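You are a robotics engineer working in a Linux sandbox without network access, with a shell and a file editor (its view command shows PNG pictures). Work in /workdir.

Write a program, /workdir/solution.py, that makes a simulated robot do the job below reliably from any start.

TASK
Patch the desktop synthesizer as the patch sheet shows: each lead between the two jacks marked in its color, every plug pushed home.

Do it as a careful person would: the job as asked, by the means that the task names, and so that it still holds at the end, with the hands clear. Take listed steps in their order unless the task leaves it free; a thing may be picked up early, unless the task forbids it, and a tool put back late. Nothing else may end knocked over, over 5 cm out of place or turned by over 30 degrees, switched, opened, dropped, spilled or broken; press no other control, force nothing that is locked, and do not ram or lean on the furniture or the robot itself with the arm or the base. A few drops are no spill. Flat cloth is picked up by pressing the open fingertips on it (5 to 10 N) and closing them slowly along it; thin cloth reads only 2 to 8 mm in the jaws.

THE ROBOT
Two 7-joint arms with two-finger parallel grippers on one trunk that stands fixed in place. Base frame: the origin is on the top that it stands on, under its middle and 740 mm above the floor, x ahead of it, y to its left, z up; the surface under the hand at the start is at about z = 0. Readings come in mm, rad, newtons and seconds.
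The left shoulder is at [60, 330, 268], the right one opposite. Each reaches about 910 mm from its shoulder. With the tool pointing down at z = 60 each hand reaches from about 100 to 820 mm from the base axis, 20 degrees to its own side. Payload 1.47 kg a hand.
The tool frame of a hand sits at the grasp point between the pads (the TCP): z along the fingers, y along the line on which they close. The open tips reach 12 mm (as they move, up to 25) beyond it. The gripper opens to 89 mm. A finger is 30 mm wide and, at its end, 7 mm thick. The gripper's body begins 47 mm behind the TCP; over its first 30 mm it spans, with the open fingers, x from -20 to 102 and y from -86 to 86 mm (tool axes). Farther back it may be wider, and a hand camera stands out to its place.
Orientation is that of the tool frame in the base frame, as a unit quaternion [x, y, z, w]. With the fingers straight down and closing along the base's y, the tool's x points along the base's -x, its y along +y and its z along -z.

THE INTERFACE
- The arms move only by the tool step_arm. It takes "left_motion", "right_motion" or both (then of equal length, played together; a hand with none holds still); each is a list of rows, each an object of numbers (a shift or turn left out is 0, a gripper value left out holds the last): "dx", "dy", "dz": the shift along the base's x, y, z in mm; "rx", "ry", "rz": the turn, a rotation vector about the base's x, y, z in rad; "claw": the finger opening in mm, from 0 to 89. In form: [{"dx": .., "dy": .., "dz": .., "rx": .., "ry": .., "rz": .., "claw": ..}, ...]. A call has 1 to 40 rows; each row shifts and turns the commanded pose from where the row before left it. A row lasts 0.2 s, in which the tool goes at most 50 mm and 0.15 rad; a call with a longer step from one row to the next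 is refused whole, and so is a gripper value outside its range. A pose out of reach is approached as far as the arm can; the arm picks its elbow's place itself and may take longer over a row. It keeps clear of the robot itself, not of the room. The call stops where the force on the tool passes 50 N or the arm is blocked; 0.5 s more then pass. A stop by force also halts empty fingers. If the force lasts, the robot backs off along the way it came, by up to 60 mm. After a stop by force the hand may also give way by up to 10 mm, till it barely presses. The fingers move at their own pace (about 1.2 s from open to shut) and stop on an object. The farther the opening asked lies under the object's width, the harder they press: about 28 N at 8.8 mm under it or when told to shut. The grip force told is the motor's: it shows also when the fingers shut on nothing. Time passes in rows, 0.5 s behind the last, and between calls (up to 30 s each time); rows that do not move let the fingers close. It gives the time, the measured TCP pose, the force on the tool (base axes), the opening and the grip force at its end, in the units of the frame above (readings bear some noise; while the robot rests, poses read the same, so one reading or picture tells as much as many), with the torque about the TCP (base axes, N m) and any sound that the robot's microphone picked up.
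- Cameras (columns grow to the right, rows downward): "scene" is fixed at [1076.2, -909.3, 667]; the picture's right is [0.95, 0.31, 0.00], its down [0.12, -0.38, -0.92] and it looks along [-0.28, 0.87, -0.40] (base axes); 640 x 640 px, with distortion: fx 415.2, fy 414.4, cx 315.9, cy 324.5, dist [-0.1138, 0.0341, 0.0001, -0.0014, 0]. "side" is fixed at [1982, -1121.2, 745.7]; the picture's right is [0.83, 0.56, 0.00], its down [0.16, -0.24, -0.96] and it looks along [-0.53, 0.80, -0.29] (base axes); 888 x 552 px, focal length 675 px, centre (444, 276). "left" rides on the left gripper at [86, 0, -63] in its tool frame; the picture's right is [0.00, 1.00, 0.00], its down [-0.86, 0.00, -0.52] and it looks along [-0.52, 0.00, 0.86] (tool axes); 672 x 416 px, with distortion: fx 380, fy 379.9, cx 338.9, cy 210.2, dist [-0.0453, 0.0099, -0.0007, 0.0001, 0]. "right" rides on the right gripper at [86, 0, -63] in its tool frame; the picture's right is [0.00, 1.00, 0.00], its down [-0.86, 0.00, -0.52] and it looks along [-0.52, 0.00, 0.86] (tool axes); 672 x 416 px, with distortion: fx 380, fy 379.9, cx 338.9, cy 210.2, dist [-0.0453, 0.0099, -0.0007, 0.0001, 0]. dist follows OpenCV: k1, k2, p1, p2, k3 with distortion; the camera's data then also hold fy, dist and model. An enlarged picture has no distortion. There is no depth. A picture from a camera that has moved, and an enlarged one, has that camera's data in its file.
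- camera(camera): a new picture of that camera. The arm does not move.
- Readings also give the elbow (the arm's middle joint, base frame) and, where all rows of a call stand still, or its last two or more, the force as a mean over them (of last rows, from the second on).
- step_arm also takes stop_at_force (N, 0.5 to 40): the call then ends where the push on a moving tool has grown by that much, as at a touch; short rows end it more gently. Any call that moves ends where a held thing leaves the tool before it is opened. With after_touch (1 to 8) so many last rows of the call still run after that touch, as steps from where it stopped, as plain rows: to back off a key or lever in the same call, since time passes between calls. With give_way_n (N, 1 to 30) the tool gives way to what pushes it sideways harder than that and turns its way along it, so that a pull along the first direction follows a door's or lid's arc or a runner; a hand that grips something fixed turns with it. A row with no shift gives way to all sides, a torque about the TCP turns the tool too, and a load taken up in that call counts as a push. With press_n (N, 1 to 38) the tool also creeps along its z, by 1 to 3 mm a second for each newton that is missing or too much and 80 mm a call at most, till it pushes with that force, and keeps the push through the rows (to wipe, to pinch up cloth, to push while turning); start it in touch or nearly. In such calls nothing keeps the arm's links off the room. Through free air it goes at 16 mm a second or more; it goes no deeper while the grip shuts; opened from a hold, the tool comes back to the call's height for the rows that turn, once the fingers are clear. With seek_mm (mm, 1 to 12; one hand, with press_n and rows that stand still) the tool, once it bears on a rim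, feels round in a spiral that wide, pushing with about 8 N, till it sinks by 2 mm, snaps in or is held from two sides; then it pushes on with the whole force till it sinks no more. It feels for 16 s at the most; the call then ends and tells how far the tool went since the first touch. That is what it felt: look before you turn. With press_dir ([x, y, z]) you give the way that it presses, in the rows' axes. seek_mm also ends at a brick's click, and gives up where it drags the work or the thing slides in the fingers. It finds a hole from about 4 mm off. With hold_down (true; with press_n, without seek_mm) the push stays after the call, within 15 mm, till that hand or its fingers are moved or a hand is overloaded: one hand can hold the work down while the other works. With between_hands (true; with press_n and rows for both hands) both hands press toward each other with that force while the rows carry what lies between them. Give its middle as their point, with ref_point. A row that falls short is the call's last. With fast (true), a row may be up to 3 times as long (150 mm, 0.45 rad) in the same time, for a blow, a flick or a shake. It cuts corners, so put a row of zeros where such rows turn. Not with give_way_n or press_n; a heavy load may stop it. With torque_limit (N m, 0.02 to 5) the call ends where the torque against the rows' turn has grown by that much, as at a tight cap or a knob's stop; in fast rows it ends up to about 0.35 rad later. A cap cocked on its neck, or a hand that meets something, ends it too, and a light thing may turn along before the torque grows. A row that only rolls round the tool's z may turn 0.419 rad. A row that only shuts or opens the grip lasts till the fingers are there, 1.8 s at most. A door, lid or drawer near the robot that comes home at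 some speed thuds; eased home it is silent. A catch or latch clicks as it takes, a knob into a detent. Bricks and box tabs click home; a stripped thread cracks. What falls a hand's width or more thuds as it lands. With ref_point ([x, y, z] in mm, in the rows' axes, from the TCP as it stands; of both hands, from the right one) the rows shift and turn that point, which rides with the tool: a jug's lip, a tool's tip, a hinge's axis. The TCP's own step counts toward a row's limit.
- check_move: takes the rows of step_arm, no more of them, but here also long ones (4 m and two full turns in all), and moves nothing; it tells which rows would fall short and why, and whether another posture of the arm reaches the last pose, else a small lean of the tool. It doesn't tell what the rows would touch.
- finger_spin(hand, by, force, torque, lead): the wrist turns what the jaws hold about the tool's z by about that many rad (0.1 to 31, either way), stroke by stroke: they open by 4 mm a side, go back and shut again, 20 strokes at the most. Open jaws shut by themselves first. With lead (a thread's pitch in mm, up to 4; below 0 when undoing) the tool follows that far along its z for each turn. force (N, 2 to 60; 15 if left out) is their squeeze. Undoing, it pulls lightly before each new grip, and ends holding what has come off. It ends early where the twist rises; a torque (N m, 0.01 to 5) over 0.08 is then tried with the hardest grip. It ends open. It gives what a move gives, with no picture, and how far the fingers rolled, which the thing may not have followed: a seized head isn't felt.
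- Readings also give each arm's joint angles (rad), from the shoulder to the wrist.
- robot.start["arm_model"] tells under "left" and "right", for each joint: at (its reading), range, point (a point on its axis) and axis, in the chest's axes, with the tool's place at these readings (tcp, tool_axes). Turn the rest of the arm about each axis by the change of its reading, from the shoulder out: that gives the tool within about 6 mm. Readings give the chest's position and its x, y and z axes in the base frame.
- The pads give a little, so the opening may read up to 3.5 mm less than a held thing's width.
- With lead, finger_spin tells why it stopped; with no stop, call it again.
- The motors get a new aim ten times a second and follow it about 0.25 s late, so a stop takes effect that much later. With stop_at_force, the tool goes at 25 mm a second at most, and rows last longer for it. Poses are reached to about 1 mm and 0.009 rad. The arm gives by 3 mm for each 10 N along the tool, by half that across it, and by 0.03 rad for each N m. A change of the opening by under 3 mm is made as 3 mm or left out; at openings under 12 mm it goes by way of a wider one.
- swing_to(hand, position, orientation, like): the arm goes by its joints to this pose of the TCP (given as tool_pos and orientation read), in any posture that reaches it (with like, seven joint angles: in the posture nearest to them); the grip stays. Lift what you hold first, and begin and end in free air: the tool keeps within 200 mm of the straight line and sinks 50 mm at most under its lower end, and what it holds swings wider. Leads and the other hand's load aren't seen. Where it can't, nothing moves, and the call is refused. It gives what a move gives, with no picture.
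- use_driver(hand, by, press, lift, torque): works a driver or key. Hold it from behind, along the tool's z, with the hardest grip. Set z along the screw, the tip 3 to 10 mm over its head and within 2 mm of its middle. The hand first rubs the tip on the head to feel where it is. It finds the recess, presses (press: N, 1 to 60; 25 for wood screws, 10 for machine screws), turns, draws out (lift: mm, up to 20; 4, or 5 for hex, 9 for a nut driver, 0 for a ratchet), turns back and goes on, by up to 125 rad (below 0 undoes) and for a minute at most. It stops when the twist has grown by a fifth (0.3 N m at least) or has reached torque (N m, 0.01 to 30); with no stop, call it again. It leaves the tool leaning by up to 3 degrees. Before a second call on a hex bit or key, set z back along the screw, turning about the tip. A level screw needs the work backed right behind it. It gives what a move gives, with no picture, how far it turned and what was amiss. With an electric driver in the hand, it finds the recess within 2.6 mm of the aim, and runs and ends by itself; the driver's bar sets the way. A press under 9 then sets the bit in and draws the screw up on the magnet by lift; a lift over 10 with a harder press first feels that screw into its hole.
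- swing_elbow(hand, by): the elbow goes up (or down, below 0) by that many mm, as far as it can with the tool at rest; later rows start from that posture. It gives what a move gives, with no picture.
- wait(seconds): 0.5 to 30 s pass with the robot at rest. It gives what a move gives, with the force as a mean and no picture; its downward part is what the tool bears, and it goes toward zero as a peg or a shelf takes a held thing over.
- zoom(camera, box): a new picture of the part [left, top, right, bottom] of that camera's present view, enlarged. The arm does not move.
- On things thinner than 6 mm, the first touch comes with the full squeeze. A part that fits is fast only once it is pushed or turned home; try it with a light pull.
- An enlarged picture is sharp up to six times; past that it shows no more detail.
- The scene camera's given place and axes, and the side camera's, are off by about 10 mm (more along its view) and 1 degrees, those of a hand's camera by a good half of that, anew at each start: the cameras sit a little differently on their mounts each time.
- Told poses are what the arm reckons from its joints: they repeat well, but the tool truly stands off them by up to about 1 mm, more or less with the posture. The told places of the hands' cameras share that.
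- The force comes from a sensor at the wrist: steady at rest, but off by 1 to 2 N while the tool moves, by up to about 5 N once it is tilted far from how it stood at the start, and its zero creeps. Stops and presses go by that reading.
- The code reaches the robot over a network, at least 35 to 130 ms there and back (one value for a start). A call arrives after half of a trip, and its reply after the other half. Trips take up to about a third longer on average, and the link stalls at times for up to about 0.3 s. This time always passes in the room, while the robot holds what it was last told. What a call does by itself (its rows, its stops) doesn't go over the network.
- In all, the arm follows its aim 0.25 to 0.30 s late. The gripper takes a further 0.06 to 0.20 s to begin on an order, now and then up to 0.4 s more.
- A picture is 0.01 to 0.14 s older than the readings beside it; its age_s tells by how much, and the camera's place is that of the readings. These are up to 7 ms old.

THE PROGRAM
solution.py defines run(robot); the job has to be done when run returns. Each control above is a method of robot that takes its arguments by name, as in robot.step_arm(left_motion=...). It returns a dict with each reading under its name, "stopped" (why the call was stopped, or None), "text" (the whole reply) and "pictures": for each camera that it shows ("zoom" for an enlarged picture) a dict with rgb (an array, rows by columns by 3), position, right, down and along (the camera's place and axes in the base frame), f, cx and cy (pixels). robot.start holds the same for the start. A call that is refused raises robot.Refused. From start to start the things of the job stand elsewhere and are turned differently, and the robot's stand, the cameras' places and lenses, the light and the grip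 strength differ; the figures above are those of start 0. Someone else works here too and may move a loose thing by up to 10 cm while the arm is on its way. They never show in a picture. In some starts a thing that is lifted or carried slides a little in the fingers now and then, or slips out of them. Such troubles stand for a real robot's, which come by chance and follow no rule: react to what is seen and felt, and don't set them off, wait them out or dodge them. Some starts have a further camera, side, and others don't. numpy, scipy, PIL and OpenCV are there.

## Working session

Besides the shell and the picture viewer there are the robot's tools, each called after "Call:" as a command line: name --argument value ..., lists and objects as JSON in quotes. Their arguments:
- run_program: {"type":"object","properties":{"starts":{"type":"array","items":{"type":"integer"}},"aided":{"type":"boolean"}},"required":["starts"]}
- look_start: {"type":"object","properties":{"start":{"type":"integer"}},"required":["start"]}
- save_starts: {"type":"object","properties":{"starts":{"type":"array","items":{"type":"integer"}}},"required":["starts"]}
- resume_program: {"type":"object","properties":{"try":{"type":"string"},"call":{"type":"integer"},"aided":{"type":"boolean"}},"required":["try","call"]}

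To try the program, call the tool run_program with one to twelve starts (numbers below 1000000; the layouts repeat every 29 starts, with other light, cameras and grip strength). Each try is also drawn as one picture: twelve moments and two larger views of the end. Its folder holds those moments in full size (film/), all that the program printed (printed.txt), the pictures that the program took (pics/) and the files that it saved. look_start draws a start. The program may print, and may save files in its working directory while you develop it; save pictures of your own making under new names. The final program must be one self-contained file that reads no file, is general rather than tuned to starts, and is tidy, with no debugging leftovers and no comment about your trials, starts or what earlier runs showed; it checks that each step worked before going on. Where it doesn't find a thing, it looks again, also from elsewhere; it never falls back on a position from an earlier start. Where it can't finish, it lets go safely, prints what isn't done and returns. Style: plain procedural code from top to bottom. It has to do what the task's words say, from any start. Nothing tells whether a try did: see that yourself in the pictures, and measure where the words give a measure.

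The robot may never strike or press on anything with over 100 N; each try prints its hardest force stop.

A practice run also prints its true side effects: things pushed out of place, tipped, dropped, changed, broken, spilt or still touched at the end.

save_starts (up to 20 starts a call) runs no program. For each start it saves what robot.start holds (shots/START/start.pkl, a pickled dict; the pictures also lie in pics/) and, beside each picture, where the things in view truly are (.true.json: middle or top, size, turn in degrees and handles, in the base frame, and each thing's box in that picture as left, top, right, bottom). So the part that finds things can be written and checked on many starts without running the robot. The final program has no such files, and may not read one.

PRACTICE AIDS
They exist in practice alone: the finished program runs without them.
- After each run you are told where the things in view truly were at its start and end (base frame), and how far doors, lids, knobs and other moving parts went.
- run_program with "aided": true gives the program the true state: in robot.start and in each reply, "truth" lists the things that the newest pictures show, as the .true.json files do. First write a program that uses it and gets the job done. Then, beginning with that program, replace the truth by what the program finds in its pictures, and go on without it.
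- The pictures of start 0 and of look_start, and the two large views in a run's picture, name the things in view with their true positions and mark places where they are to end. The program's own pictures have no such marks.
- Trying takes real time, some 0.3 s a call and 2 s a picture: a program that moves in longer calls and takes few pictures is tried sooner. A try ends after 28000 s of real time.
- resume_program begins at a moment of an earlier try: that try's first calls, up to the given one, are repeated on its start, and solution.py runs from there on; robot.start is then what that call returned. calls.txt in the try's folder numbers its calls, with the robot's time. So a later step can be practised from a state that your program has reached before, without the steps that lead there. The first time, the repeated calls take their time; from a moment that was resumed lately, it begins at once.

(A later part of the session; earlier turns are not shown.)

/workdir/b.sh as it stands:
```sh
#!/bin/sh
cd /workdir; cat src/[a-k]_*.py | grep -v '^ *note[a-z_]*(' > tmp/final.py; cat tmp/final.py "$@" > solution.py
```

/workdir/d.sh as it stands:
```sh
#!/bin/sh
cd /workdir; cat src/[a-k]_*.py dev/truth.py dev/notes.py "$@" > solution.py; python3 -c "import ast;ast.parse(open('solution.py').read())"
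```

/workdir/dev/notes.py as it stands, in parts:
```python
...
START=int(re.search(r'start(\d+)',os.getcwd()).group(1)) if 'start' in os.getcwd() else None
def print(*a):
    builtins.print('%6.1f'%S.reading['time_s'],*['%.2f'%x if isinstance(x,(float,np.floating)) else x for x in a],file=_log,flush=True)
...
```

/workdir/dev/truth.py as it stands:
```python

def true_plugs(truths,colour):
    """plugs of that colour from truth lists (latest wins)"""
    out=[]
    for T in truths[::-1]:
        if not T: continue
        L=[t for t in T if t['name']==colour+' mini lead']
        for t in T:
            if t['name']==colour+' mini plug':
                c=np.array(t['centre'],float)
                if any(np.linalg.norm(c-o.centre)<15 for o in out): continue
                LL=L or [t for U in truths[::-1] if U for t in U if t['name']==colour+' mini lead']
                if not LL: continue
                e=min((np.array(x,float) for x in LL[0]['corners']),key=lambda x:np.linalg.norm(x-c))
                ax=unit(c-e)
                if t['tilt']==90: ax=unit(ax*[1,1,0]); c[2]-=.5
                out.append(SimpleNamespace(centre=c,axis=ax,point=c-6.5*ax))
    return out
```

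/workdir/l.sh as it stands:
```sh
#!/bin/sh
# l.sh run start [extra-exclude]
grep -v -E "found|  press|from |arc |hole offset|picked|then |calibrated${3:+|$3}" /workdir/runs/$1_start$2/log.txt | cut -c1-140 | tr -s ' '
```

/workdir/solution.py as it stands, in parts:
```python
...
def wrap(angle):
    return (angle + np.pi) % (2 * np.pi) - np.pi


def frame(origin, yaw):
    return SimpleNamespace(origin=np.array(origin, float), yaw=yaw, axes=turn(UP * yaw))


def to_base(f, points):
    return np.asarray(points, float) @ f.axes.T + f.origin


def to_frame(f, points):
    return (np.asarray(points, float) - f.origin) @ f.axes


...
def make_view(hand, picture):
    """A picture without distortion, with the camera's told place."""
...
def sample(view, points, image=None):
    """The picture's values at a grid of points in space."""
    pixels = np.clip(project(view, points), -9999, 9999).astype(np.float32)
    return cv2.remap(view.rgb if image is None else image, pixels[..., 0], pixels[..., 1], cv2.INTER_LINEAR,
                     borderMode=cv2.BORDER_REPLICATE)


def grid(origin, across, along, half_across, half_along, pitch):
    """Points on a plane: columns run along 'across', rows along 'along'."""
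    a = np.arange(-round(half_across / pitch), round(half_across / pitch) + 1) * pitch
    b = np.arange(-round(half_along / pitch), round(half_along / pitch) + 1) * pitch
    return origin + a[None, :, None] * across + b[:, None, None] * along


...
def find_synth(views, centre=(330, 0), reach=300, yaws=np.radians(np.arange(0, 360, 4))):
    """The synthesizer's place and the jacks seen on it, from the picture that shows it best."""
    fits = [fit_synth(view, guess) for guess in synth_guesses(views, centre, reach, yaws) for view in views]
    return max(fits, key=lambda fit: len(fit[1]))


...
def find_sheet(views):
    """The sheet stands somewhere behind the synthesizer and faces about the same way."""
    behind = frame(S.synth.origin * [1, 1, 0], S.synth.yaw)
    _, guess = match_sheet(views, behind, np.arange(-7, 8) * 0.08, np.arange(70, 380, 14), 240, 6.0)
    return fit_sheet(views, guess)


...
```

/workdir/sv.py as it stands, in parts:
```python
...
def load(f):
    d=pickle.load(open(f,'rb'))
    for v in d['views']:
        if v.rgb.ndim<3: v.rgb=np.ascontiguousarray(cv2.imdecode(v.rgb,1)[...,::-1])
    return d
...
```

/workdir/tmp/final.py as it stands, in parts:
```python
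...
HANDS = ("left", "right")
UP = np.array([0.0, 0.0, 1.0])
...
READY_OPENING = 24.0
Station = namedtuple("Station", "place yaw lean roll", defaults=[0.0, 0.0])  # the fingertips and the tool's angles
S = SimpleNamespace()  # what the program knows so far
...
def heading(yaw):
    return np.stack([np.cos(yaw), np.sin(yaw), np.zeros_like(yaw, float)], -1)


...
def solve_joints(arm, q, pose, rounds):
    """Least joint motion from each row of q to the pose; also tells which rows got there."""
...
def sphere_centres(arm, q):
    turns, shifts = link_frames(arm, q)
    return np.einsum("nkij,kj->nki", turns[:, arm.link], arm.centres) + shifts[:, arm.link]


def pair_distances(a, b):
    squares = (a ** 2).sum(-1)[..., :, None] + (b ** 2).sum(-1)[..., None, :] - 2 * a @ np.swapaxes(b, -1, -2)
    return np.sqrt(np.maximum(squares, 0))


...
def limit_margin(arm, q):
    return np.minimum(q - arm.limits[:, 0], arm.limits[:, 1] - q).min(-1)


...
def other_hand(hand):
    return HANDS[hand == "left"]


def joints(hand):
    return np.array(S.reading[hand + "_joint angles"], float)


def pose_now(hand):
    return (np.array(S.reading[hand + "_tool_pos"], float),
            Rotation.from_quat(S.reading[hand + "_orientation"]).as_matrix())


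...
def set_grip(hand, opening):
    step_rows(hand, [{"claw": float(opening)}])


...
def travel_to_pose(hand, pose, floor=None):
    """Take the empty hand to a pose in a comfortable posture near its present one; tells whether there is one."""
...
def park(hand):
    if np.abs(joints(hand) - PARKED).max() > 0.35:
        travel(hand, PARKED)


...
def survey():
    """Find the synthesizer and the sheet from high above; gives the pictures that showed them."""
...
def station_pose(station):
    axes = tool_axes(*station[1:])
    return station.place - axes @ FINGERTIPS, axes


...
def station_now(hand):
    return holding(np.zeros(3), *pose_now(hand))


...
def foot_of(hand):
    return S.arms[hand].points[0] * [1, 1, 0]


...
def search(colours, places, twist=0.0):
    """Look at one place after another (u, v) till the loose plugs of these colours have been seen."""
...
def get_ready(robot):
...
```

```bash
cd /workdir && ./l.sh 023 1 'touch |pin |caught True| == |refused|hang' | head -90; ls runs/023_start1 | head -40
```

```text
 164.5 plan white r j18 7.5 t68 r17 yaw 160 H 345 rest [ 13 -130 -41] -140
 188.9 seen 0.91 [276.7 63.6 -33.7] yaw 83 dip -7 off 2 
 197.8 touched at [ 0.8 -0.6 2. ]
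 241.4 STOP stopped in row 4 (right hand): the held thing left the tool; the commanded pose is now the measured one
 250.6 stuck F [ 0.6 -0.5 0.8] w0.0
 253.5 sideways [-0.2 0.4]
 256.4 The white lead: the fingers hold no plug (0.0 mm)
 279.6 plan white l j15 3.9 t30 r0 yaw 60 H 345 rest [-132 -130 -41] -160
 311.9 seen 0.79 [72.2 7.4 -3.4] yaw -14 dip 57 off 56 
 311.9 plan white r j18 7.7 t68 r17 yaw 160 H 345 rest [ 13 -130 -41] -140
 337.1 seen 0.85 [299.5 31.7 -34.4] yaw 119 dip -1 off 1 
 345.4 touched at [-0.7 -0.3 1.2]
 391.2 STOP stopped in row 4 (right hand): the held thing left the tool; the commanded pose is now the measured one
 400.6 stuck F [0.7 0.1 0. ] w0.0
 403.8 sideways [-0.2 -0.1]
 406.5 The white lead: the fingers hold no plug (0.0 mm)
 429.5 plan white r j18 7.4 t68 r17 yaw 160 H 345 rest [ 13 -130 -41] -140
 440.8 seen 0.86 [277.1 6.9 -34.8] yaw 119 dip -2 off 1 
 440.8 plan white r j18 7.4 t68 r17 yaw 160 H 345 rest [ 13 -130 -41] -140
 451.4 touched at [ 0.3 -0.6 2.5]
 512.4 plan white l j15 1.8 t68 r16 yaw -140 H 135 
 534.8 seen 0.87 [ 65.1 -116.1 -41.5] yaw -179 dip -9 off 53 
 534.8 The white lead: no way to take a plug of the white lead
 552.2 The white lead: no way to take a plug of the white lead
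 569.8 The white lead: no way to take a plug of the white lead
 592.6 The white lead: no way to take a plug of the white lead
 604.3 The white lead: no way to take a plug of the white lead
 609.1 plan blue r j11 10.2 t55 r0 yaw 60 H 470 rest [-148 -132 -41] -150
 637.3 seen 0.88 [371.9 53.7 -35.7] yaw 84 dip -1 off 1 err [-1.2 0.8 0.8] 1 deg
 674.4 far [-159. -153. -44.] tilt 90
 703.5 far [-158. -145. -43.] tilt 80
 703.5 plan blue move left 9.25 roll 0.0 [array([-100., -189.])]
 737.7 seen 0.87 [-151.9 -143.6 -42.6] yaw -159 dip 14 off 12 err [ 0.4 0.6 -0.8] 3 deg
 756.1 far [-114. -201. -43.] tilt 75
 756.1 plan blue move left 8.22 roll 0.0 [array([-148., -132.])]
 772.8 seen 0.83 [-110.1 -198.3 -43.4] yaw -139 dip 15 off 13 err [ 1.6 0.6 -2. ] 1 deg
 791.8 far [-157. -135. -43.] tilt 76
 791.8 plan blue move left 11.25 roll 0.0 [array([-100., -189.])]
 808.7 seen 0.88 [-150.4 -134.9 -41.6] yaw -173 dip 18 off 4 err [-0.5 0.5 -0.1] 4 deg
 830.3 far [-115. -202. -43.] tilt 74
 830.3 enough
calls.txt
film
film.png
log.txt
pics
printed.txt
s0256_fail_white.jpg
s0406_fail_white.jpg
s0512_white.jpg
s0534_fail_white.jpg
s0552_fail_white.jpg
s0569_fail_white.jpg
s0592_fail_white.jpg
s0604_fail_white.jpg
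s0703_blue.jpg
s0756_blue.jpg
s0791_blue.jpg
s0830_blue.jpg
solution.py
views
```

```bash
cd /workdir && ./l.sh 023 4 'touch |pin |caught True| == |refused|hang' | head -70; ls shots/1/pics shots/4/pics
```

```text
 193.2 plan red l j2 4.6 t68 r-17 yaw 160 H 345 rest [ -8 -157 -41] -50
 221.4 seen 0.95 [-330.9 4.7 -35.7] yaw 97 dip -2 off 0 err [-1.6 -0.5 0.8] 2 deg
 228.7 touched at [-0.1 -0.6 3.3]
 254.8 far [ 21. -196. -43.] tilt 77
 270.0 STOP stopped in row 4 (left hand): the held thing left the tool; the commanded pose is now the measured one
 279.2 stuck F [ 0.2 -0. 0.3] w0.0
 282.4 sideways [0. 0.]
 285.2 The red lead: the fingers hold no plug (0.0 mm)
 319.8 plan red r j1 2.2 t55 r0 yaw 40 H 345 rest [ -14 -164 -41] -30
 330.2 seen 0.99 [ 32.8 -206.9 -41.6] yaw -68 dip 19 off 3 err [ 0.8 -0. 0.1] 7 deg
 370.9 far [-104. -166. -43.] tilt 95
 405.7 far [-101. -162. -41.] tilt 98
 405.7 plan red r j2 0.6 t55 r0 yaw -40 H 135 
 430.2 seen 0.76 [-103.9 -159.1 -36.4] yaw -51 dip 49 off 90 err [3.3 0.7 5.5] 58 deg
 430.2 plan red r j2 2.1 t46 r-21 yaw -20 H 135 
 456.1 The red lead: the fingers hold no plug (0.0 mm)
 477.1 The red lead: no way to take a plug of the red lead
 491.5 The red lead: no way to take a plug of the red lead
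 526.5 The red lead: no way to take a plug of the red lead
 664.6 plan red move right 2.35 roll -0.3 [array([ -14., -164.])]
 707.3 The red lead: no free way for the right arm
 724.3 plan red move right 2.36 roll -0.3 [array([ -14., -164.])]
 739.6 seen 0.98 [-106.7 -157.6 -42.4] yaw -37 dip -17 off 0 err [-0.6 -0.8 -0.5] 9 deg
 773.0 The red lead: the fingers hold no plug (0.0 mm)
 776.5 plan orange l j5 3.9 t68 r0 yaw 160 H 470 rest [ 16 -178 -41] -60
 809.6 seen 0.87 [-394.5 -4.4 -35.9] yaw 98 dip -1 off 2 err [-1.9 -0.4 0.6] 1 deg
 845.6 far [ 43. -196. -43.] tilt 76
 878.5 far [ 35. -185. -42.] tilt 72
 878.5 enough
shots/1/pics:
000_left.json
000_left.png
000_left.true.json
000_right.json
000_right.png
000_right.true.json
000_scene.json
000_scene.png
000_scene.true.json
000_side.json
000_side.png
000_side.true.json

shots/4/pics:
000_left.json
000_left.png
000_left.true.json
000_right.json
000_right.png
000_right.true.json
000_scene.json
000_scene.png
000_scene.true.json
000_side.json
000_side.png
000_side.true.json
```

View /workdir/shots/1/pics/000_scene.png

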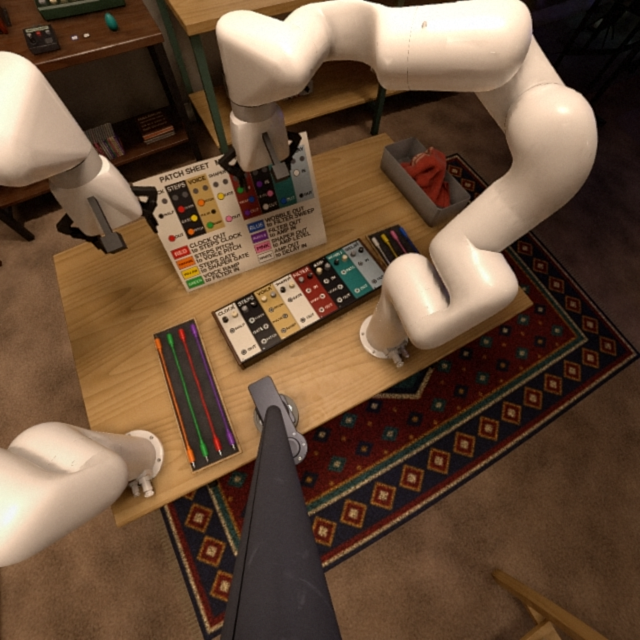

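View /workdir/runs/023_start1/s0703_blue.jpg

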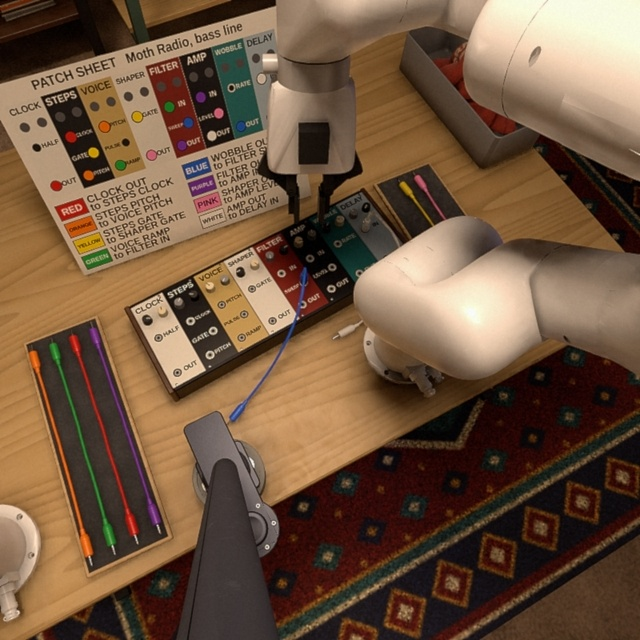

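View /workdir/runs/023_start4/film.png

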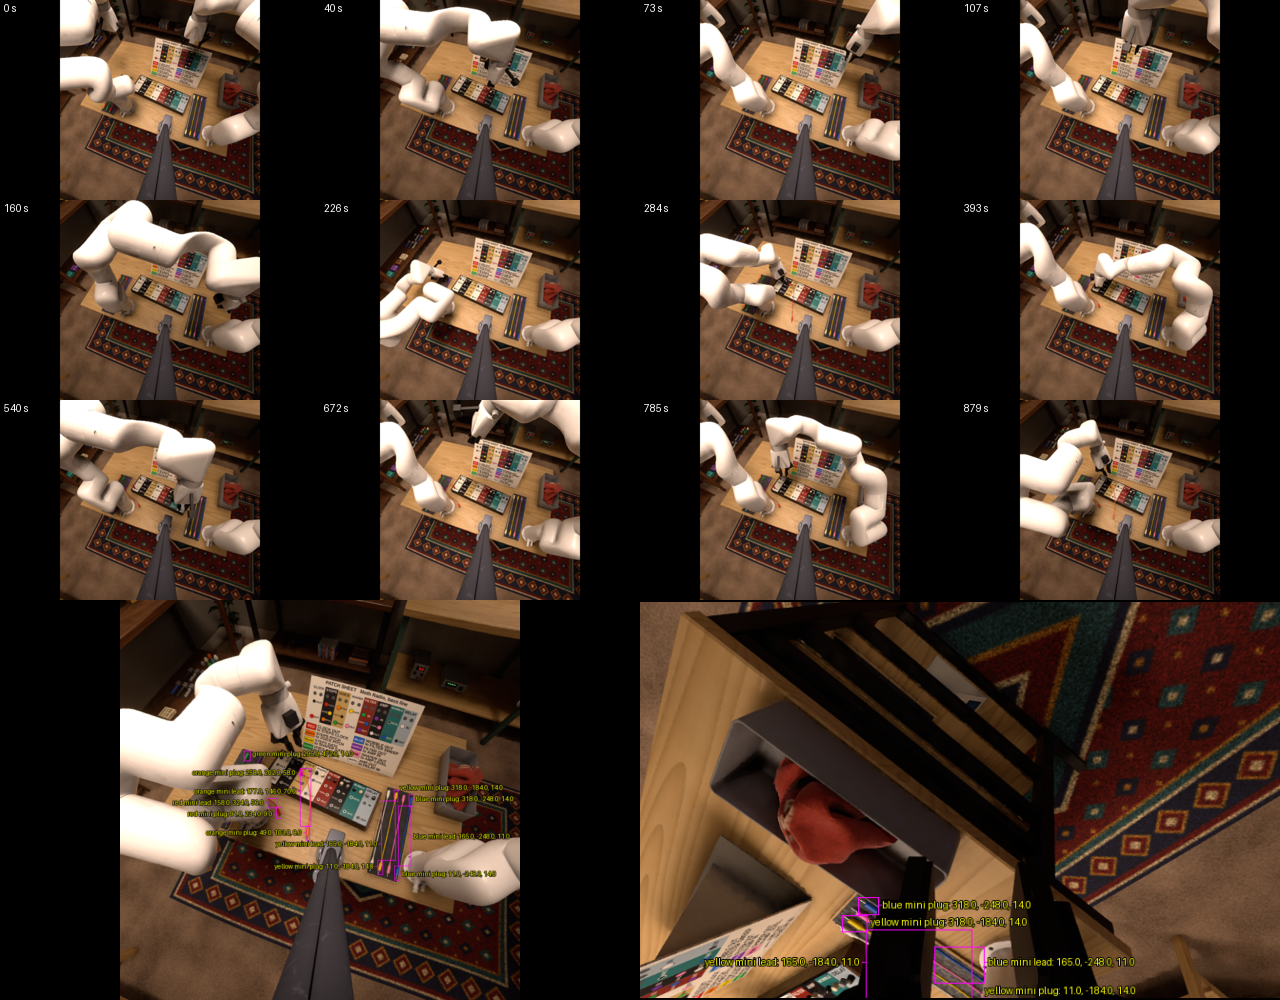

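```bash
cd /workdir && ls shots | tr '\n' ' '; python3 - <<'E'
import json
d=json.load(open('/workdir/shots/1/pics/000_scene.true.json'))
T=d if isinstance(d,list) else d['things']
for t in T: print({k:v for k,v in t.items() if k!='box'})
E
grep -m3 refused runs/023_start4/log.txt | cut -c1-400; grep -h -i "short" runs/023_start4/log.txt runs/023_start4/calls.txt | head -5 | cut -c1-400; ls dev
```

```text
0 1 10 11 12 13 14 15 16 17 18 19 2 20 21 22 23 24 25 26 27 28 3 4 5 6 7 8 9 {'name': 'red mini lead', 'centre': [151.0, 140.0, 11.0], 'corners': [[276.0, 133.0, 14.0], [276.0, 133.0, 14.0], [26.0, 147.0, 14.0], [26.0, 147.0, 14.0]], 'top_z': 14.0}
{'name': 'red mini plug', 'centre': [-2.0, 148.0, 14.0], 'size': [11.0, 11.0, 41.0], 'yaw': 84.0, 'tilt': 90, 'foot_top_z': [8.0, 19.0]}
{'name': 'red mini plug', 'centre': [304.0, 131.0, 14.0], 'size': [11.0, 11.0, 41.0], 'yaw': -96.0, 'tilt': 90, 'foot_top_z': [8.0, 19.0]}
{'name': 'orange mini lead', 'centre': [155.0, 203.0, 11.0], 'corners': [[279.0, 197.0, 14.0], [279.0, 197.0, 14.0], [30.0, 210.0, 14.0], [30.0, 210.0, 14.0]], 'top_z': 14.0}
{'name': 'orange mini plug', 'centre': [1.0, 212.0, 14.0], 'size': [11.0, 11.0, 41.0], 'yaw': 84.0, 'tilt': 90, 'foot_top_z': [8.0, 19.0]}
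{'name': 'orange mini plug', 'centre': [308.0, 195.0, 14.0], 'size': [11.0, 11.0, 41.0], 'yaw': -96.0, 'tilt': 90, 'foot_top_z': [8.0, 19.0]}
{'name': 'yellow mini lead', 'centre': [169.0, -490.0, 11.0], 'corners': [[294.0, -494.0, 14.0], [294.0, -494.0, 14.0], [44.0, -486.0, 14.0], [44.0, -486.0, 14.0]], 'top_z': 14.0}
{'name': 'yellow mini plug', 'centre': [15.0, -485.0, 14.0], 'size': [11.0, 11.0, 41.0], 'yaw': 86.0, 'tilt': 90, 'foot_top_z': [8.0, 19.0]}
{'name': 'yellow mini plug', 'centre': [322.0, -495.0, 14.0], 'size': [11.0, 11.0, 41.0], 'yaw': -94.0, 'tilt': 90, 'foot_top_z': [8.0, 19.0]}
{'name': 'green mini lead', 'centre': [153.0, 172.0, 11.0], 'corners': [[278.0, 165.0, 14.0], [278.0, 165.0, 14.0], [28.0, 178.0, 14.0], [28.0, 178.0, 14.0]], 'top_z': 14.0}
{'name': 'green mini plug', 'centre': [0.0, 180.0, 14.0], 'size': [11.0, 11.0, 41.0], 'yaw': 84.0, 'tilt': 90, 'foot_top_z': [8.0, 19.0]}
{'name': 'green mini plug', 'centre': [306.0, 163.0, 14.0], 'size': [11.0, 11.0, 41.0], 'yaw': -96.0, 'tilt': 90, 'foot_top_z': [8.0, 19.0]}
{'name': 'blue mini lead', 'centre': [167.0, -554.0, 11.0], 'corners': [[292.0, -558.0, 14.0], [292.0, -558.0, 14.0], [42.0, -550.0, 14.0], [42.0, -550.0, 14.0]], 'top_z': 14.0}
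{'name': 'blue mini plug', 'centre': [13.0, -549.0, 14.0], 'size': [11.0, 11.0, 41.0], 'yaw': 86.0, 'tilt': 90, 'foot_top_z': [8.0, 19.0]}
{'name': 'blue mini plug', 'centre': [320.0, -559.0, 14.0], 'size': [11.0, 11.0, 41.0], 'yaw': -94.0, 'tilt': 90, 'foot_top_z': [8.0, 19.0]}
{'name': 'purple mini lead', 'centre': [149.0, 108.0, 11.0], 'corners': [[274.0, 101.0, 14.0], [274.0, 101.0, 14.0], [24.0, 115.0, 14.0], [24.0, 115.0, 14.0]], 'top_z': 14.0}
 635.2   refused it found no way there; nothing moved [ 2.3 -0.9  0.2  2.6 -0.3  1.4  0.4] [ 2.4 -0.9 -0.1  2.5 -0.2  1.3  0.6]
 636.2   refused it found no way there; nothing moved [ 2.2 -0.9  0.1  2.5 -0.2  1.4  0.5] [ 2.4 -0.9 -0.1  2.5 -0.2  1.3  0.6]
 637.1   refused it found no way there; nothing moved [ 2.2 -0.9  0.1  2.5 -0.2  1.3  0.5] [ 2.4 -0.9 -0.1  2.5 -0.2  1.3  0.6]
e1.py
e2.py
e3.py
e4.py
e5.py
e6.py
e7.py
e8.py
e9.py
few.py
hang.py
kin.py
lib0.py
lib1.py
log.py
n2.py
n4.py
n8.py
notes.py
nul.py
quick.py
rec.py
t_aid.py
t_all.py
t_cal.py
t_survey.py
t_sw.py
truth.py
x1.py
```

```bash
cd /workdir && cat > dev/x2.py <<'E'

def gaps(arm,q):
    c=sphere_centres(arm,q)[0]; o=S.arms[other_hand(arm.hand)]; oc=sphere_centres(o,joints(o.hand))[0]
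    D=pair_distances(c,oc)-arm.radius[:,None]-o.radius
    i,j=np.unravel_index(D.argmin(),D.shape)
    W=pair_distances(c,c)-arm.radius[:,None]-arm.radius
    W[~((arm.link[:,None]>=5)&(arm.link<=2)|(arm.link[:,None]==7)&(arm.link<=4))]=999
    k,l=np.unravel_index(W.argmin(),W.shape)
    return (D.min(),int(arm.link[i]),int(i),int(o.link[j]),int(j)),(W.min(),int(arm.link[k]),int(k),int(arm.link[l]),int(l))
def _run(robot):
    get_ready(robot); survey()
    for h in HANDS: set_grip(h,READY_OPENING)
    rnd=np.random.default_rng(START); out=[]; shown=0
    for hand in HANDS:
        park(other_hand(hand)); arm=S.arms[hand]
        for who in (other_hand(hand),hand):
            n=0
            for _ in range(60):
                f=foot_of(who); a=rnd.uniform(-2,2); 
                st=Station(f+heading(a)*(260 if who==hand else 230)+UP*rnd.uniform(200,230),rnd.uniform(-3.1,3.1),rnd.uniform(-.4,.6))
                try:
                    if not travel_to_pose(hand,station_pose(st),150): continue
                except Setback: continue
                for z in (20,20,80):
                    p=pose_now(hand); a2=a+rnd.uniform(-.5,.5)
                    first=np.r_[(f+heading(a2)*250)[:2]-station_now(hand).place[:2],z-station_now(hand).place[2]]
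                    d=[first/4]*4+[-heading(a2)*5]*36
                    r=robot.check_move(**{hand+'_motion':[dict(dx=x[0],dy=x[1],dz=x[2]) for x in d]})
                    q=joints(hand); G=[]; pos=p[0]
                    for x in d:
                        pos=pos+x; q,ok=solve_joints(arm,q,(pos,p[1]),12); G.append((gaps(arm,q),bool(ok[0]),limit_margin(arm,q)[0],q[0]))
                    out.append((hand,who,r['text'],G,st))
                    if shown<2: shown+=1; builtins.print(r.keys(),r['text'][:500])
                n+=1
                if n>=6: break
    pickle.dump(out,open('x2.pkl','wb')) if 0 else pickle.dump([(a,b,c,d,tuple(e)) for a,b,c,d,e in out],open('x2.pkl','wb'))
E
./d.sh dev/x2.py
```

```text
(no output)
```

Call:
run_program --starts '[1,4]'

```text
start 1: the program ran to its end; ended at 215 s after 218 calls; force stops 0; side effects: none; picture: runs/024_start1/film.png
truly, at the start (base frame, mm): red mini lead middle [151.0, 140.0, 11.0]; red mini plug middle [-2.0, 148.0, 14.0], turned 84.0 degrees; red mini plug middle [304.0, 131.0, 14.0], turned -96.0 degrees; orange mini lead middle [155.0, 203.0, 11.0]; orange mini plug middle [1.0, 212.0, 14.0], turned 84.0 degrees; orange mini plug middle [308.0, 195.0, 14.0], turned -96.0 degrees; yellow mini lead middle [169.0, -490.0, 11.0]; yellow mini plug middle [15.0, -485.0, 14.0], turned 86.0 degrees; yellow mini plug middle [322.0, -495.0, 14.0], turned -94.0 degrees; green mini lead middle [153.0, 172.0, 11.0]; green mini plug middle [0.0, 180.0, 14.0], turned 84.0 degrees; green mini plug middle [306.0, 163.0, 14.0], turned -96.0 degrees; blue mini lead middle [167.0, -554.0, 11.0]; blue mini plug middle [13.0, -549.0, 14.0], turned 86.0 degrees; blue mini plug middle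 [320.0, -559.0, 14.0], turned -94.0 degrees; purple mini lead middle [149.0, 108.0, 11.0]
truly, at the end (base frame, mm): red mini lead middle [151.0, 140.0, 11.0]; red mini plug middle [-2.0, 148.0, 14.0], turned 84.0 degrees; red mini plug middle [304.0, 131.0, 14.0], turned -96.0 degrees; orange mini lead middle [155.0, 203.0, 11.0]; orange mini plug middle [1.0, 212.0, 14.0], turned 84.0 degrees; orange mini plug middle [308.0, 195.0, 14.0], turned -96.0 degrees; yellow mini lead middle [169.0, -490.0, 11.0]; yellow mini plug middle [15.0, -485.0, 14.0], turned 86.0 degrees; yellow mini plug middle [322.0, -495.0, 14.0], turned -94.0 degrees; green mini lead middle [153.0, 172.0, 11.0]; green mini plug middle [0.0, 180.0, 14.0], turned 84.0 degrees; green mini plug middle [306.0, 163.0, 14.0], turned -96.0 degrees; blue mini lead middle [167.0, -554.0, 11.0]; blue mini plug middle [13.0, -549.0, 14.0], turned 86.0 degrees; blue mini plug middle [320.0, -559.0, 14.0], turned -94.0 degrees; purple mini lead middle [149.0, 108.0, 11.0]
dict_keys(['stopped', 'text', 'left hand would fall short', 'pictures']) left hand would fall short: row 33, 34, 35, 36, 37, 38, 39, 40 (row 33: the arm would meet the robot's body; short by 4.0 mm and 0.0 rad; no clear posture reaches the last pose from here)
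dict_keys(['stopped', 'text', 'left hand would fall short', 'pictures']) left hand would fall short: row 34, 35, 36, 37, 38, 39, 40 (row 34: the arm would meet the robot's body; short by 6.0 mm and 0.0 rad; no clear posture reaches the last pose from here)

start 4: the program ran to its end; ended at 226 s after 225 calls; force stops 0; side effects: none; picture: runs/024_start4/film.png
truly, at the start (base frame, mm): red mini lead middle [142.0, 440.0, 11.0]; red mini plug middle [-12.0, 439.0, 14.0], turned 88.0 degrees; red mini plug middle [295.0, 440.0, 14.0], turned -93.0 degrees; orange mini lead middle [142.0, 504.0, 11.0]; orange mini plug middle [-12.0, 503.0, 14.0], turned 88.0 degrees; orange mini plug middle [295.0, 504.0, 14.0], turned -92.0 degrees; yellow mini lead middle [165.0, -184.0, 11.0]; yellow mini plug middle [11.0, -184.0, 14.0], turned 88.0 degrees; yellow mini plug middle [318.0, -184.0, 14.0], turned -92.0 degrees; green mini lead middle [142.0, 472.0, 11.0]; green mini plug middle [-12.0, 471.0, 14.0], turned 88.0 degrees; green mini plug middle [295.0, 472.0, 14.0], turned -92.0 degrees; blue mini lead middle [165.0, -248.0, 11.0]; blue mini plug middle [11.0, -248.0, 14.0], turned 88.0 degrees; blue mini plug middle [318.0, -248.0, 14.0], turned -92.0 degrees; purple mini lead middle [142.0, 408.0, 11.0]
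truly, at the end (base frame, mm): red mini lead middle [142.0, 440.0, 11.0]; red mini plug middle [-12.0, 439.0, 14.0], turned 88.0 degrees; red mini plug middle [295.0, 440.0, 14.0], turned -93.0 degrees; orange mini lead middle [142.0, 504.0, 11.0]; orange mini plug middle [-12.0, 503.0, 14.0], turned 88.0 degrees; orange mini plug middle [295.0, 504.0, 14.0], turned -92.0 degrees; yellow mini lead middle [165.0, -184.0, 11.0]; yellow mini plug middle [11.0, -184.0, 14.0], turned 88.0 degrees; yellow mini plug middle [318.0, -184.0, 14.0], turned -92.0 degrees; green mini lead middle [142.0, 472.0, 11.0]; green mini plug middle [-12.0, 471.0, 14.0], turned 88.0 degrees; green mini plug middle [295.0, 472.0, 14.0], turned -92.0 degrees; blue mini lead middle [165.0, -248.0, 11.0]; blue mini plug middle [11.0, -248.0, 14.0], turned 88.0 degrees; blue mini plug middle [318.0, -248.0, 14.0], turned -92.0 degrees; purple mini lead middle [142.0, 408.0, 11.0]
dict_keys(['stopped', 'text', 'left hand would fall short', 'pictures']) left hand would fall short: row 34, 35, 36, 37, 38, 39, 40 (row 34: the arm would meet the robot's body; short by 8.0 mm and 0.0 rad; no clear posture reaches the last pose from here)
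dict_keys(['stopped', 'text', 'left hand would fall short', 'pictures']) left hand would fall short: row 27, 28, 29, 30, 31, 32, 33, 34, 35, 36, 37, 38, 39, 40 (row 27: the arm would meet the robot's body; short by 3.0 mm and 0.0 rad; no clear posture reaches the last pose from here)
```

```bash
cd /workdir && python3 - <<'E'
import pickle,re,numpy as np
rows=[]
for s in(1,4):
    for hand,who,text,G,st in pickle.load(open(f'runs/024_start{s}/x2.pkl','rb')):
        m=re.search(r'\(row (\d+): ([^;]*);',text)
        k=int(m.group(1))-1 if m else None
        if k is None:
            g=min(G[4:],key=lambda g:g[0][hand==who][0])[0][hand==who]; rows.append((hand==who,'none',round(g[0]),g[1:]))
        elif k>4:
            g=G[k-1][0][hand==who]; rows.append((hand==who,m.group(2)[-12:],round(g[0]),g[1:]))
for own in(0,1):
    R=sorted([r for r in rows if r[0]==own],key=lambda r:(r[1],r[2]))
    print('own' if own else 'other')
    for why in sorted({r[1] for r in R}):
        print(' ',why,' '.join('%d(%d.%d-%d.%d)'%(r[2],*r[3]) for r in R if r[1]==why))
E
```

```text
other
  he other arm -12(6.42-1.8) -3(6.42-2.13) -2(6.46-1.11) 2(6.42-2.12) 5(6.47-1.9) 5(7.56-1.6) 7(7.56-0.4) 8(7.56-1.6) 9(7.56-1.6) 9(6.46-1.9) 9(7.56-1.6) 9(6.45-2.12) 11(7.56-1.6) 11(7.57-1.6) 13(6.46-1.8) 14(7.57-1.6) 14(7.56-1.6) 15(6.46-1.8) 15(6.48-1.11) 17(7.57-1.7) 18(7.57-0.5) 19(7.57-1.6) 25(6.47-1.8)
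  robot's body -2(7.56-0.5) 0(7.56-0.5) 3(7.56-0.5) 4(7.56-0.5) 5(7.56-0.5) 6(7.56-0.5) 6(7.56-0.5) 6(7.57-0.5) 8(7.56-0.5) 9(6.48-1.11) 10(6.42-1.9) 11(7.57-0.4) 12(6.46-1.10) 12(7.57-0.4) 13(7.57-0.4) 14(7.57-0.4) 15(6.46-1.11) 15(7.57-0.5) 17(6.42-2.16) 17(7.57-0.5) 17(7.57-0.5) 19(7.57-0.5) 19(7.57-0.5) 19(7.57-1.8) 20(7.57-0.5) 20(7.57-0.5) 21(7.57-1.7) 21(7.56-0.5) 22(6.46-2.12) 23(6.46-1.11) 23(7.51-0.5) 26(7.57-1.7) 28(7.57-0.5) 28(7.73-0.1) 31(7.53-0.4) 33(6.46-1.8) 34(7.51-0.5) 34(7.51-0.5) 38(7.74-0.1) 41(6.46-1.8) 41(6.42-1.11) 43(7.54-0.4) 43(7.54-0.4) 46(7.53-0.4) 47(7.51-0.3)
own
  he shoulder) -14(5.38-1.9) -6(6.42-1.8) -2(6.42-1.8) -1(6.42-1.8) -1(6.42-1.8) 4(6.42-1.8) 5(5.35-2.13) 5(6.42-1.8) 7(6.42-1.8) 10(6.42-1.8) 11(6.42-1.8) 12(6.42-1.8) 13(6.42-1.8) 16(6.42-1.8) 16(6.42-1.8) 17(5.35-2.13) 17(6.42-1.8) 20(7.56-1.8) 22(6.42-1.8) 23(6.42-1.10) 23(6.42-1.8) 24(5.34-2.17) 25(5.34-2.17) 25(5.34-2.17) 27(5.34-2.17) 27(5.34-2.15) 27(5.34-2.17) 30(5.34-2.17)
  robot's body -34(5.38-1.10) -33(5.38-1.10) -21(5.38-1.8) -21(5.38-1.8) -15(5.38-1.8) -14(5.38-1.8) -9(5.38-1.9) -8(5.38-1.8) -7(5.38-1.8) -5(5.34-2.14) 2(5.34-2.14) 2(6.42-1.8) 6(6.42-1.8) 6(6.42-1.8) 7(6.42-1.8) 7(6.42-1.8) 7(6.42-1.8) 8(5.34-2.14) 9(7.57-0.5) 9(6.42-1.8) 9(6.42-1.8) 10(6.42-1.8) 11(6.42-1.8) 12(7.56-1.11) 12(7.57-1.6) 14(7.57-0.5) 14(6.42-1.8) 14(6.42-1.8) 15(6.42-1.8) 16(7.57-1.6) 16(5.35-2.13) 16(6.42-1.8) 18(5.35-2.13) 18(7.56-1.7) 20(6.42-1.8) 20(5.35-2.13) 21(6.42-1.8) 21(5.38-1.8) 25(6.42-1.8) 26(6.42-1.8) 27(5.38-1.8) 27(6.42-1.9) 28(5.34-2.17)
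```

```bash
cd /workdir && cp -r src tmp/src_023 && ./b.sh dev/truth.py && cat > tmp/lay.py <<'E'
import sys; sys.path.insert(0,'/workdir')
import pickle,glob,json,numpy as np,os
import solution as m
from types import SimpleNamespace as NS
np.set_printoptions(precision=0,suppress=True,linewidth=170)
S=m.S; out={}
for s in range(29):
    st=pickle.load(open(f'/workdir/shots/{s}/start.pkl','rb')); m.get_ready(NS(start=st))
    f=f'/workdir/runs/016_start{s}/views/survey.pkl'
    T=[json.load(open(f2)) for f2 in glob.glob(f'/workdir/shots/{s}/pics/*.true.json')]
    T=[t if not isinstance(t,dict) else t.get('things') for t in T]
    ly={c:m.true_plugs(T,c) for c in m.COLOURS}
    if not os.path.exists(f): 
        print(s,'?',{c[:2]:np.array([p.point[:2] for p in ly[c]]).ravel() for c in('red','yellow')}); continue
    d=pickle.load(open(f,'rb')); sy,sh=d['synth'],d['sheet']
    print(s,'feet',np.array([m.to_frame(sy,m.foot_of(h)) for h in m.HANDS])[:,:2].ravel(),'sheet',m.to_frame(sy,sh.origin)[:2],round(np.degrees(m.wrap(sh.yaw-sy.yaw))),*[(c[:2],np.array(sorted([tuple(m.to_frame(sy,p.point)[:2]) for p in ly[c]],key=lambda x:x[1])).ravel()) for c in('red','yellow')])
print(S.arms['left'].limits.ravel()*57.3)
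E
python3 tmp/lay.py | sed 's/array//g' | tr -s ' '
```

```text
0 feet [ 215. 347. -445. 342.] sheet [-63. 115.] 1 ('re', ([-289., -233., -287., 61.])) ('ye', ([ 315., -220., 321., 74.]))
1 feet [-531. -140. 128. -184.] sheet [-50. 163.] -7 ('re', ([-352., -208., -317., 83.])) ('ye', ([ 280., -233., 309., 60.]))
2 feet [ 437. 299. -218. 377.] sheet [126. 130.] -6 ('re', ([-330., -207., -299., 85.])) ('ye', ([ 274., -257.]))
3 ? {'re': ([ 16., 134., 311., 122.]), 'ye': ([ 17., -484., 312., -484.])}
4 feet [-192. -204. 462. -116.] sheet [ 39. 167.] 7 ('re', ([-291., -284., -332., 7.])) ('ye', ([ 323., -177., 284., 114.]))
5 feet [ 289. 367. -370. 337.] sheet [-36. 135.] 3 ('re', ([-312., -231., -322., 63.])) ('ye', ([ 319., -204., 306., 89.]))
6 feet [-507. -184. 153. -180.] sheet [ 5. 124.] 7 ('re', ([-299., -240., -302., 54.])) ('ye', ([ 307., -221., 305., 73.]))
7 feet [ 231. 423. -420. 311.] sheet [-91. 157.] 7 ('re', ([-267., -243., -317., 46.])) ('ye', ([ 332., -140., 282., 149.]))
8 feet [-507. -150. 152. -182.] sheet [-61. 165.] -13 ('re', ([-311., -218., -289., 75.])) ('ye', ([ 304., -231., 318., 62.]))
9 ? {'re': ([], dtype=float64), 'ye': ([ 17., -484., 312., -484.])}
10 feet [ 346. 336. -309. 420.] sheet [ -7. 168.] -11 ('re', ([-338., -148., -304., 143.])) ('ye', ([ 277., -231., 315., 59.]))
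11 feet [ 339. 340. -319. 402.] sheet [ -9. 148.] -2 ('re', ([-322., -184., -295., 109.])) ('ye', ([ 296., -231., 313., 63.]))
12 ? {'re': ([ 17., 447., 312., 448.]), 'ye': ([ 18., -184., 312., -184.])}
13 feet [-529. -118. 127. -192.] sheet [ -8. 175.] 2 ('re', ([], dtype=float64)) ('ye', ([], dtype=float64))
14 feet [ 353. 410. -302. 325.] sheet [ 87. 162.] 7 ('re', ([-272., -250., -311., 42.])) ('ye', ([ 331., -169., 294., 121.]))
15 ? {'re': ([ 11., 137., 306., 134.]), 'ye': ([ 17., -484., 312., -484.])}
16 ? {'re': ([ 630., -234., 335., -233.]), 'ye': ([632., 384., 338., 384.])}
17 ? {'re': ([ 649., -384., 354., -380.]), 'ye': ([632., 234., 338., 234.])}
18 ? {'re': ([ 632., -299.]), 'ye': ([629., 323.])}
19 ? {'re': ([ 630., -288., 335., -298.]), 'ye': ([632., 334.])}
20 ? {'re': ([ 632., -274., 338., -274.]), 'ye': ([628., 331., 333., 331.])}
21 ? {'re': ([ 650., -191., 355., -176.]), 'ye': ([632., 434., 338., 434.])}
22 ? {'re': ([ 632., -274., 338., -274.]), 'ye': ([632., 357.])}
23 ? {'re': ([ 648., -399., 353., -384.]), 'ye': ([630., 229., 335., 238.])}
24 ? {'re': ([ 650., -345., 355., -335.]), 'ye': ([632., 284., 338., 284.])}
25 ? {'re': ([ 9., 449., 304., 439.]), 'ye': ([ 17., -184., 312., -184.])}
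26 ? {'re': ([ 0., 148., 294., 135.]), 'ye': ([ 21., -470.])}
27 ? {'re': ([ 2., 144., 296., 124.]), 'ye': ([ 17., -484., 312., -484.])}
28 ? {'re': ([ 1., 126., 296., 128.]), 'ye': ([ 22., -476.])}
[-175. 175. -116. 118. -175. 175. -3. 181. -175. 175. -95. 178. -175. 175.]
```

```bash
cd /workdir && cat > tmp/lay.py <<'E'
import sys; sys.path.insert(0,'/workdir')
import pickle,glob,json,numpy as np,os
import solution as m
from types import SimpleNamespace as NS
np.set_printoptions(precision=0,suppress=True,linewidth=170)
S=m.S; out={}
for s in range(29):
    st=pickle.load(open(f'/workdir/shots/{s}/start.pkl','rb')); m.get_ready(NS(start=st))
    f=f'/workdir/runs/016_start{s}/views/survey.pkl'
    T=[json.load(open(f2)) for f2 in glob.glob(f'/workdir/shots/{s}/pics/*.true.json')]
    T=[t if not isinstance(t,dict) else t.get('things') for t in T]
    if os.path.exists(f):
        d=pickle.load(open(f,'rb')); sy,sh=d['synth'],d['sheet']; T+=[v.truth for v in d['views']+d['cal']]; n=99
        patch=d['patch']
    else:
        V=[m.make_view(h,st['pictures'][h]) for h in m.HANDS]
        v=m.make_view('left',st['pictures']['scene']); V.append(v)
        sy,sp=m.find_synth(V); n=len(sp)
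        S.synth=sy; sc,sh=m.find_sheet(V)
        if sc<0.35: sh=m.frame(m.to_base(sy,[0,150,-50]),sy.yaw); n=-n
    ly={c:m.true_plugs(T,c) for c in m.COLOURS}
    out[s]=dict(synth=sy,sheet=sh,lying=ly,patch=patch)
    print(s,n,'feet',np.array([m.to_frame(sy,m.foot_of(h)) for h in m.HANDS])[:,:2].ravel(),'sheet',m.to_frame(sy,sh.origin)[:2],round(np.degrees(m.wrap(sh.yaw-sy.yaw))),*[(c[:2],np.array(sorted([tuple(m.to_frame(sy,p.point)[:2]) for p in ly[c]],key=lambda x:x[1])).ravel()) for c in('red','yellow')])
pickle.dump(out,open('/workdir/tmp/layouts.pkl','wb'))
E
time python3 tmp/lay.py | sed 's/array//g' | tr -s ' ' | tr -d "()'" | grep -v ' 99 '
```

```text
3 -4 feet [-480. -145. 176. -71.] sheet [ -0. 150.] 0 re, [-280., -166., -302., 128.] ye, [334., -95., 300., 197.]
9 6 feet [-535. -106. 124. -146.] sheet [ 46. 145.] 8 re, [], dtype=float64 ye, [ 275., -198., 293., 95.]
12 -19 feet [-185. -205. 473. -156.] sheet [ -0. 150.] 0 re, [-299., -257., -322., 36.] ye, [ 330., -209., 309., 83.]
15 20 feet [-517. -173. 142. -202.] sheet [ 34. 131.] 4 re, [-326., -230., -311., 63.] ye, [ 294., -250., 307., 43.]
16 -17 feet [ 214. 367. -445. 319.] sheet [ 0. 150.] 0 re, [-308., -242., -328., 52.] ye, [ 309., -199., 288., 93.]
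17 19 feet [ 347. 407. -309. 332.] sheet [-33. 133.] 5 re, [-296., -258., -325., 34.] ye, [ 316., -172., 283., 119.]
18 10 feet [ 317. 343. -343. 350.] sheet [ 41. 127.] -3 re, [-318., -222.] ye, [ 304., -226.]
19 15 feet [ 288. 376. -372. 346.] sheet [ -4. 171.] -4 re, [-304., -221., -327., 72.] ye, [ 318., -194.]
20 -20 feet [ 351. 301. -300. 410.] sheet [ -0. 150.] 0 re, [-339., -163., -291., 126.] ye, [ 258., -259., 307., 31.]
21 -20 feet [ 217. 347. -442. 379.] sheet [ 0. 150.] 0 re, [-331., -217., -303., 76.] ye, [ 294., -229., 308., 64.]
22 -4 feet [ 352. 524. -307. 488.] sheet [ -0. 150.] 0 re, [-219., -80., -235., 213.] ye, [411., -45.]
23 -15 feet [ 396. 400. -262. 356.] sheet [ -0. 150.] 0 re, [-293., -235., -298., 60.] ye, [ 333., -176., 322., 118.]
24 -19 feet [ 361. 368. -299. 358.] sheet [ -0. 150.] 0 re, [-305., -231., -300., 63.] ye, [ 323., -204., 319., 89.]
25 19 feet [-208. -184. 452. -155.] sheet [ 61. 159.] -2 re, [-324., -239., -327., 55.] ye, [ 307., -204., 295., 90.]
26 14 feet [-493. -149. 166. -176.] sheet [ 87. 146.] -1 re, [-313., -216., -289., 76.] ye, [ 305., -220.]
27 20 feet [-510. -184. 150. -212.] sheet [ 24. 147.] -5 re, [-326., -249., -294., 43.] ye, [ 301., -262., 314., 32.]
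28 -20 feet [-520. -190. 140. -193.] sheet [ 0. 150.] 0 re, [-316., -249., -317., 45.] ye, [ 286., -231.]
real	1m51.320s
user	1m49.990s
sys	0m0.499s
```

```bash
cd /workdir && cat > tmp/top.py <<'E'
import sys; sys.path.insert(0,'/workdir')
import pickle,numpy as np,cv2
import solution as m
from types import SimpleNamespace as NS
S=m.S; L=pickle.load(open('/workdir/tmp/layouts.pkl','rb')); ims=[]
for s in map(int,sys.argv[1:]):
    st=pickle.load(open(f'/workdir/shots/{s}/start.pkl','rb')); m.get_ready(NS(start=st)); sy=L[s]['synth']
    v=m.make_view('left',st['pictures']['scene'])
    g=m.grid(m.to_base(sy,[0,50,-50]),sy.axes[:,0],-sy.axes[:,1],650,360,3)
    im=np.ascontiguousarray(np.clip(m.sample(v,g)*1.3,0,255).astype(np.uint8)[...,::-1])
    for u in range(-600,601,100):
        for w in range(-300,401,100): cv2.circle(im,(int((u+650)/3),int((410-w)/3)),1,(255,255,0) if u and w else (0,0,255),-1)
    cv2.putText(im,str(s),(3,14),0,.5,(255,255,255)); ims.append(im)
cv2.imwrite('/workdir/tmp/m.png',np.vstack([np.hstack(ims[i:i+3]) for i in range(0,len(ims),3)]))
E
python3 tmp/top.py 1 4 6 8 12 13 15 25 27 0 5 17
```

```text
(no output)
```

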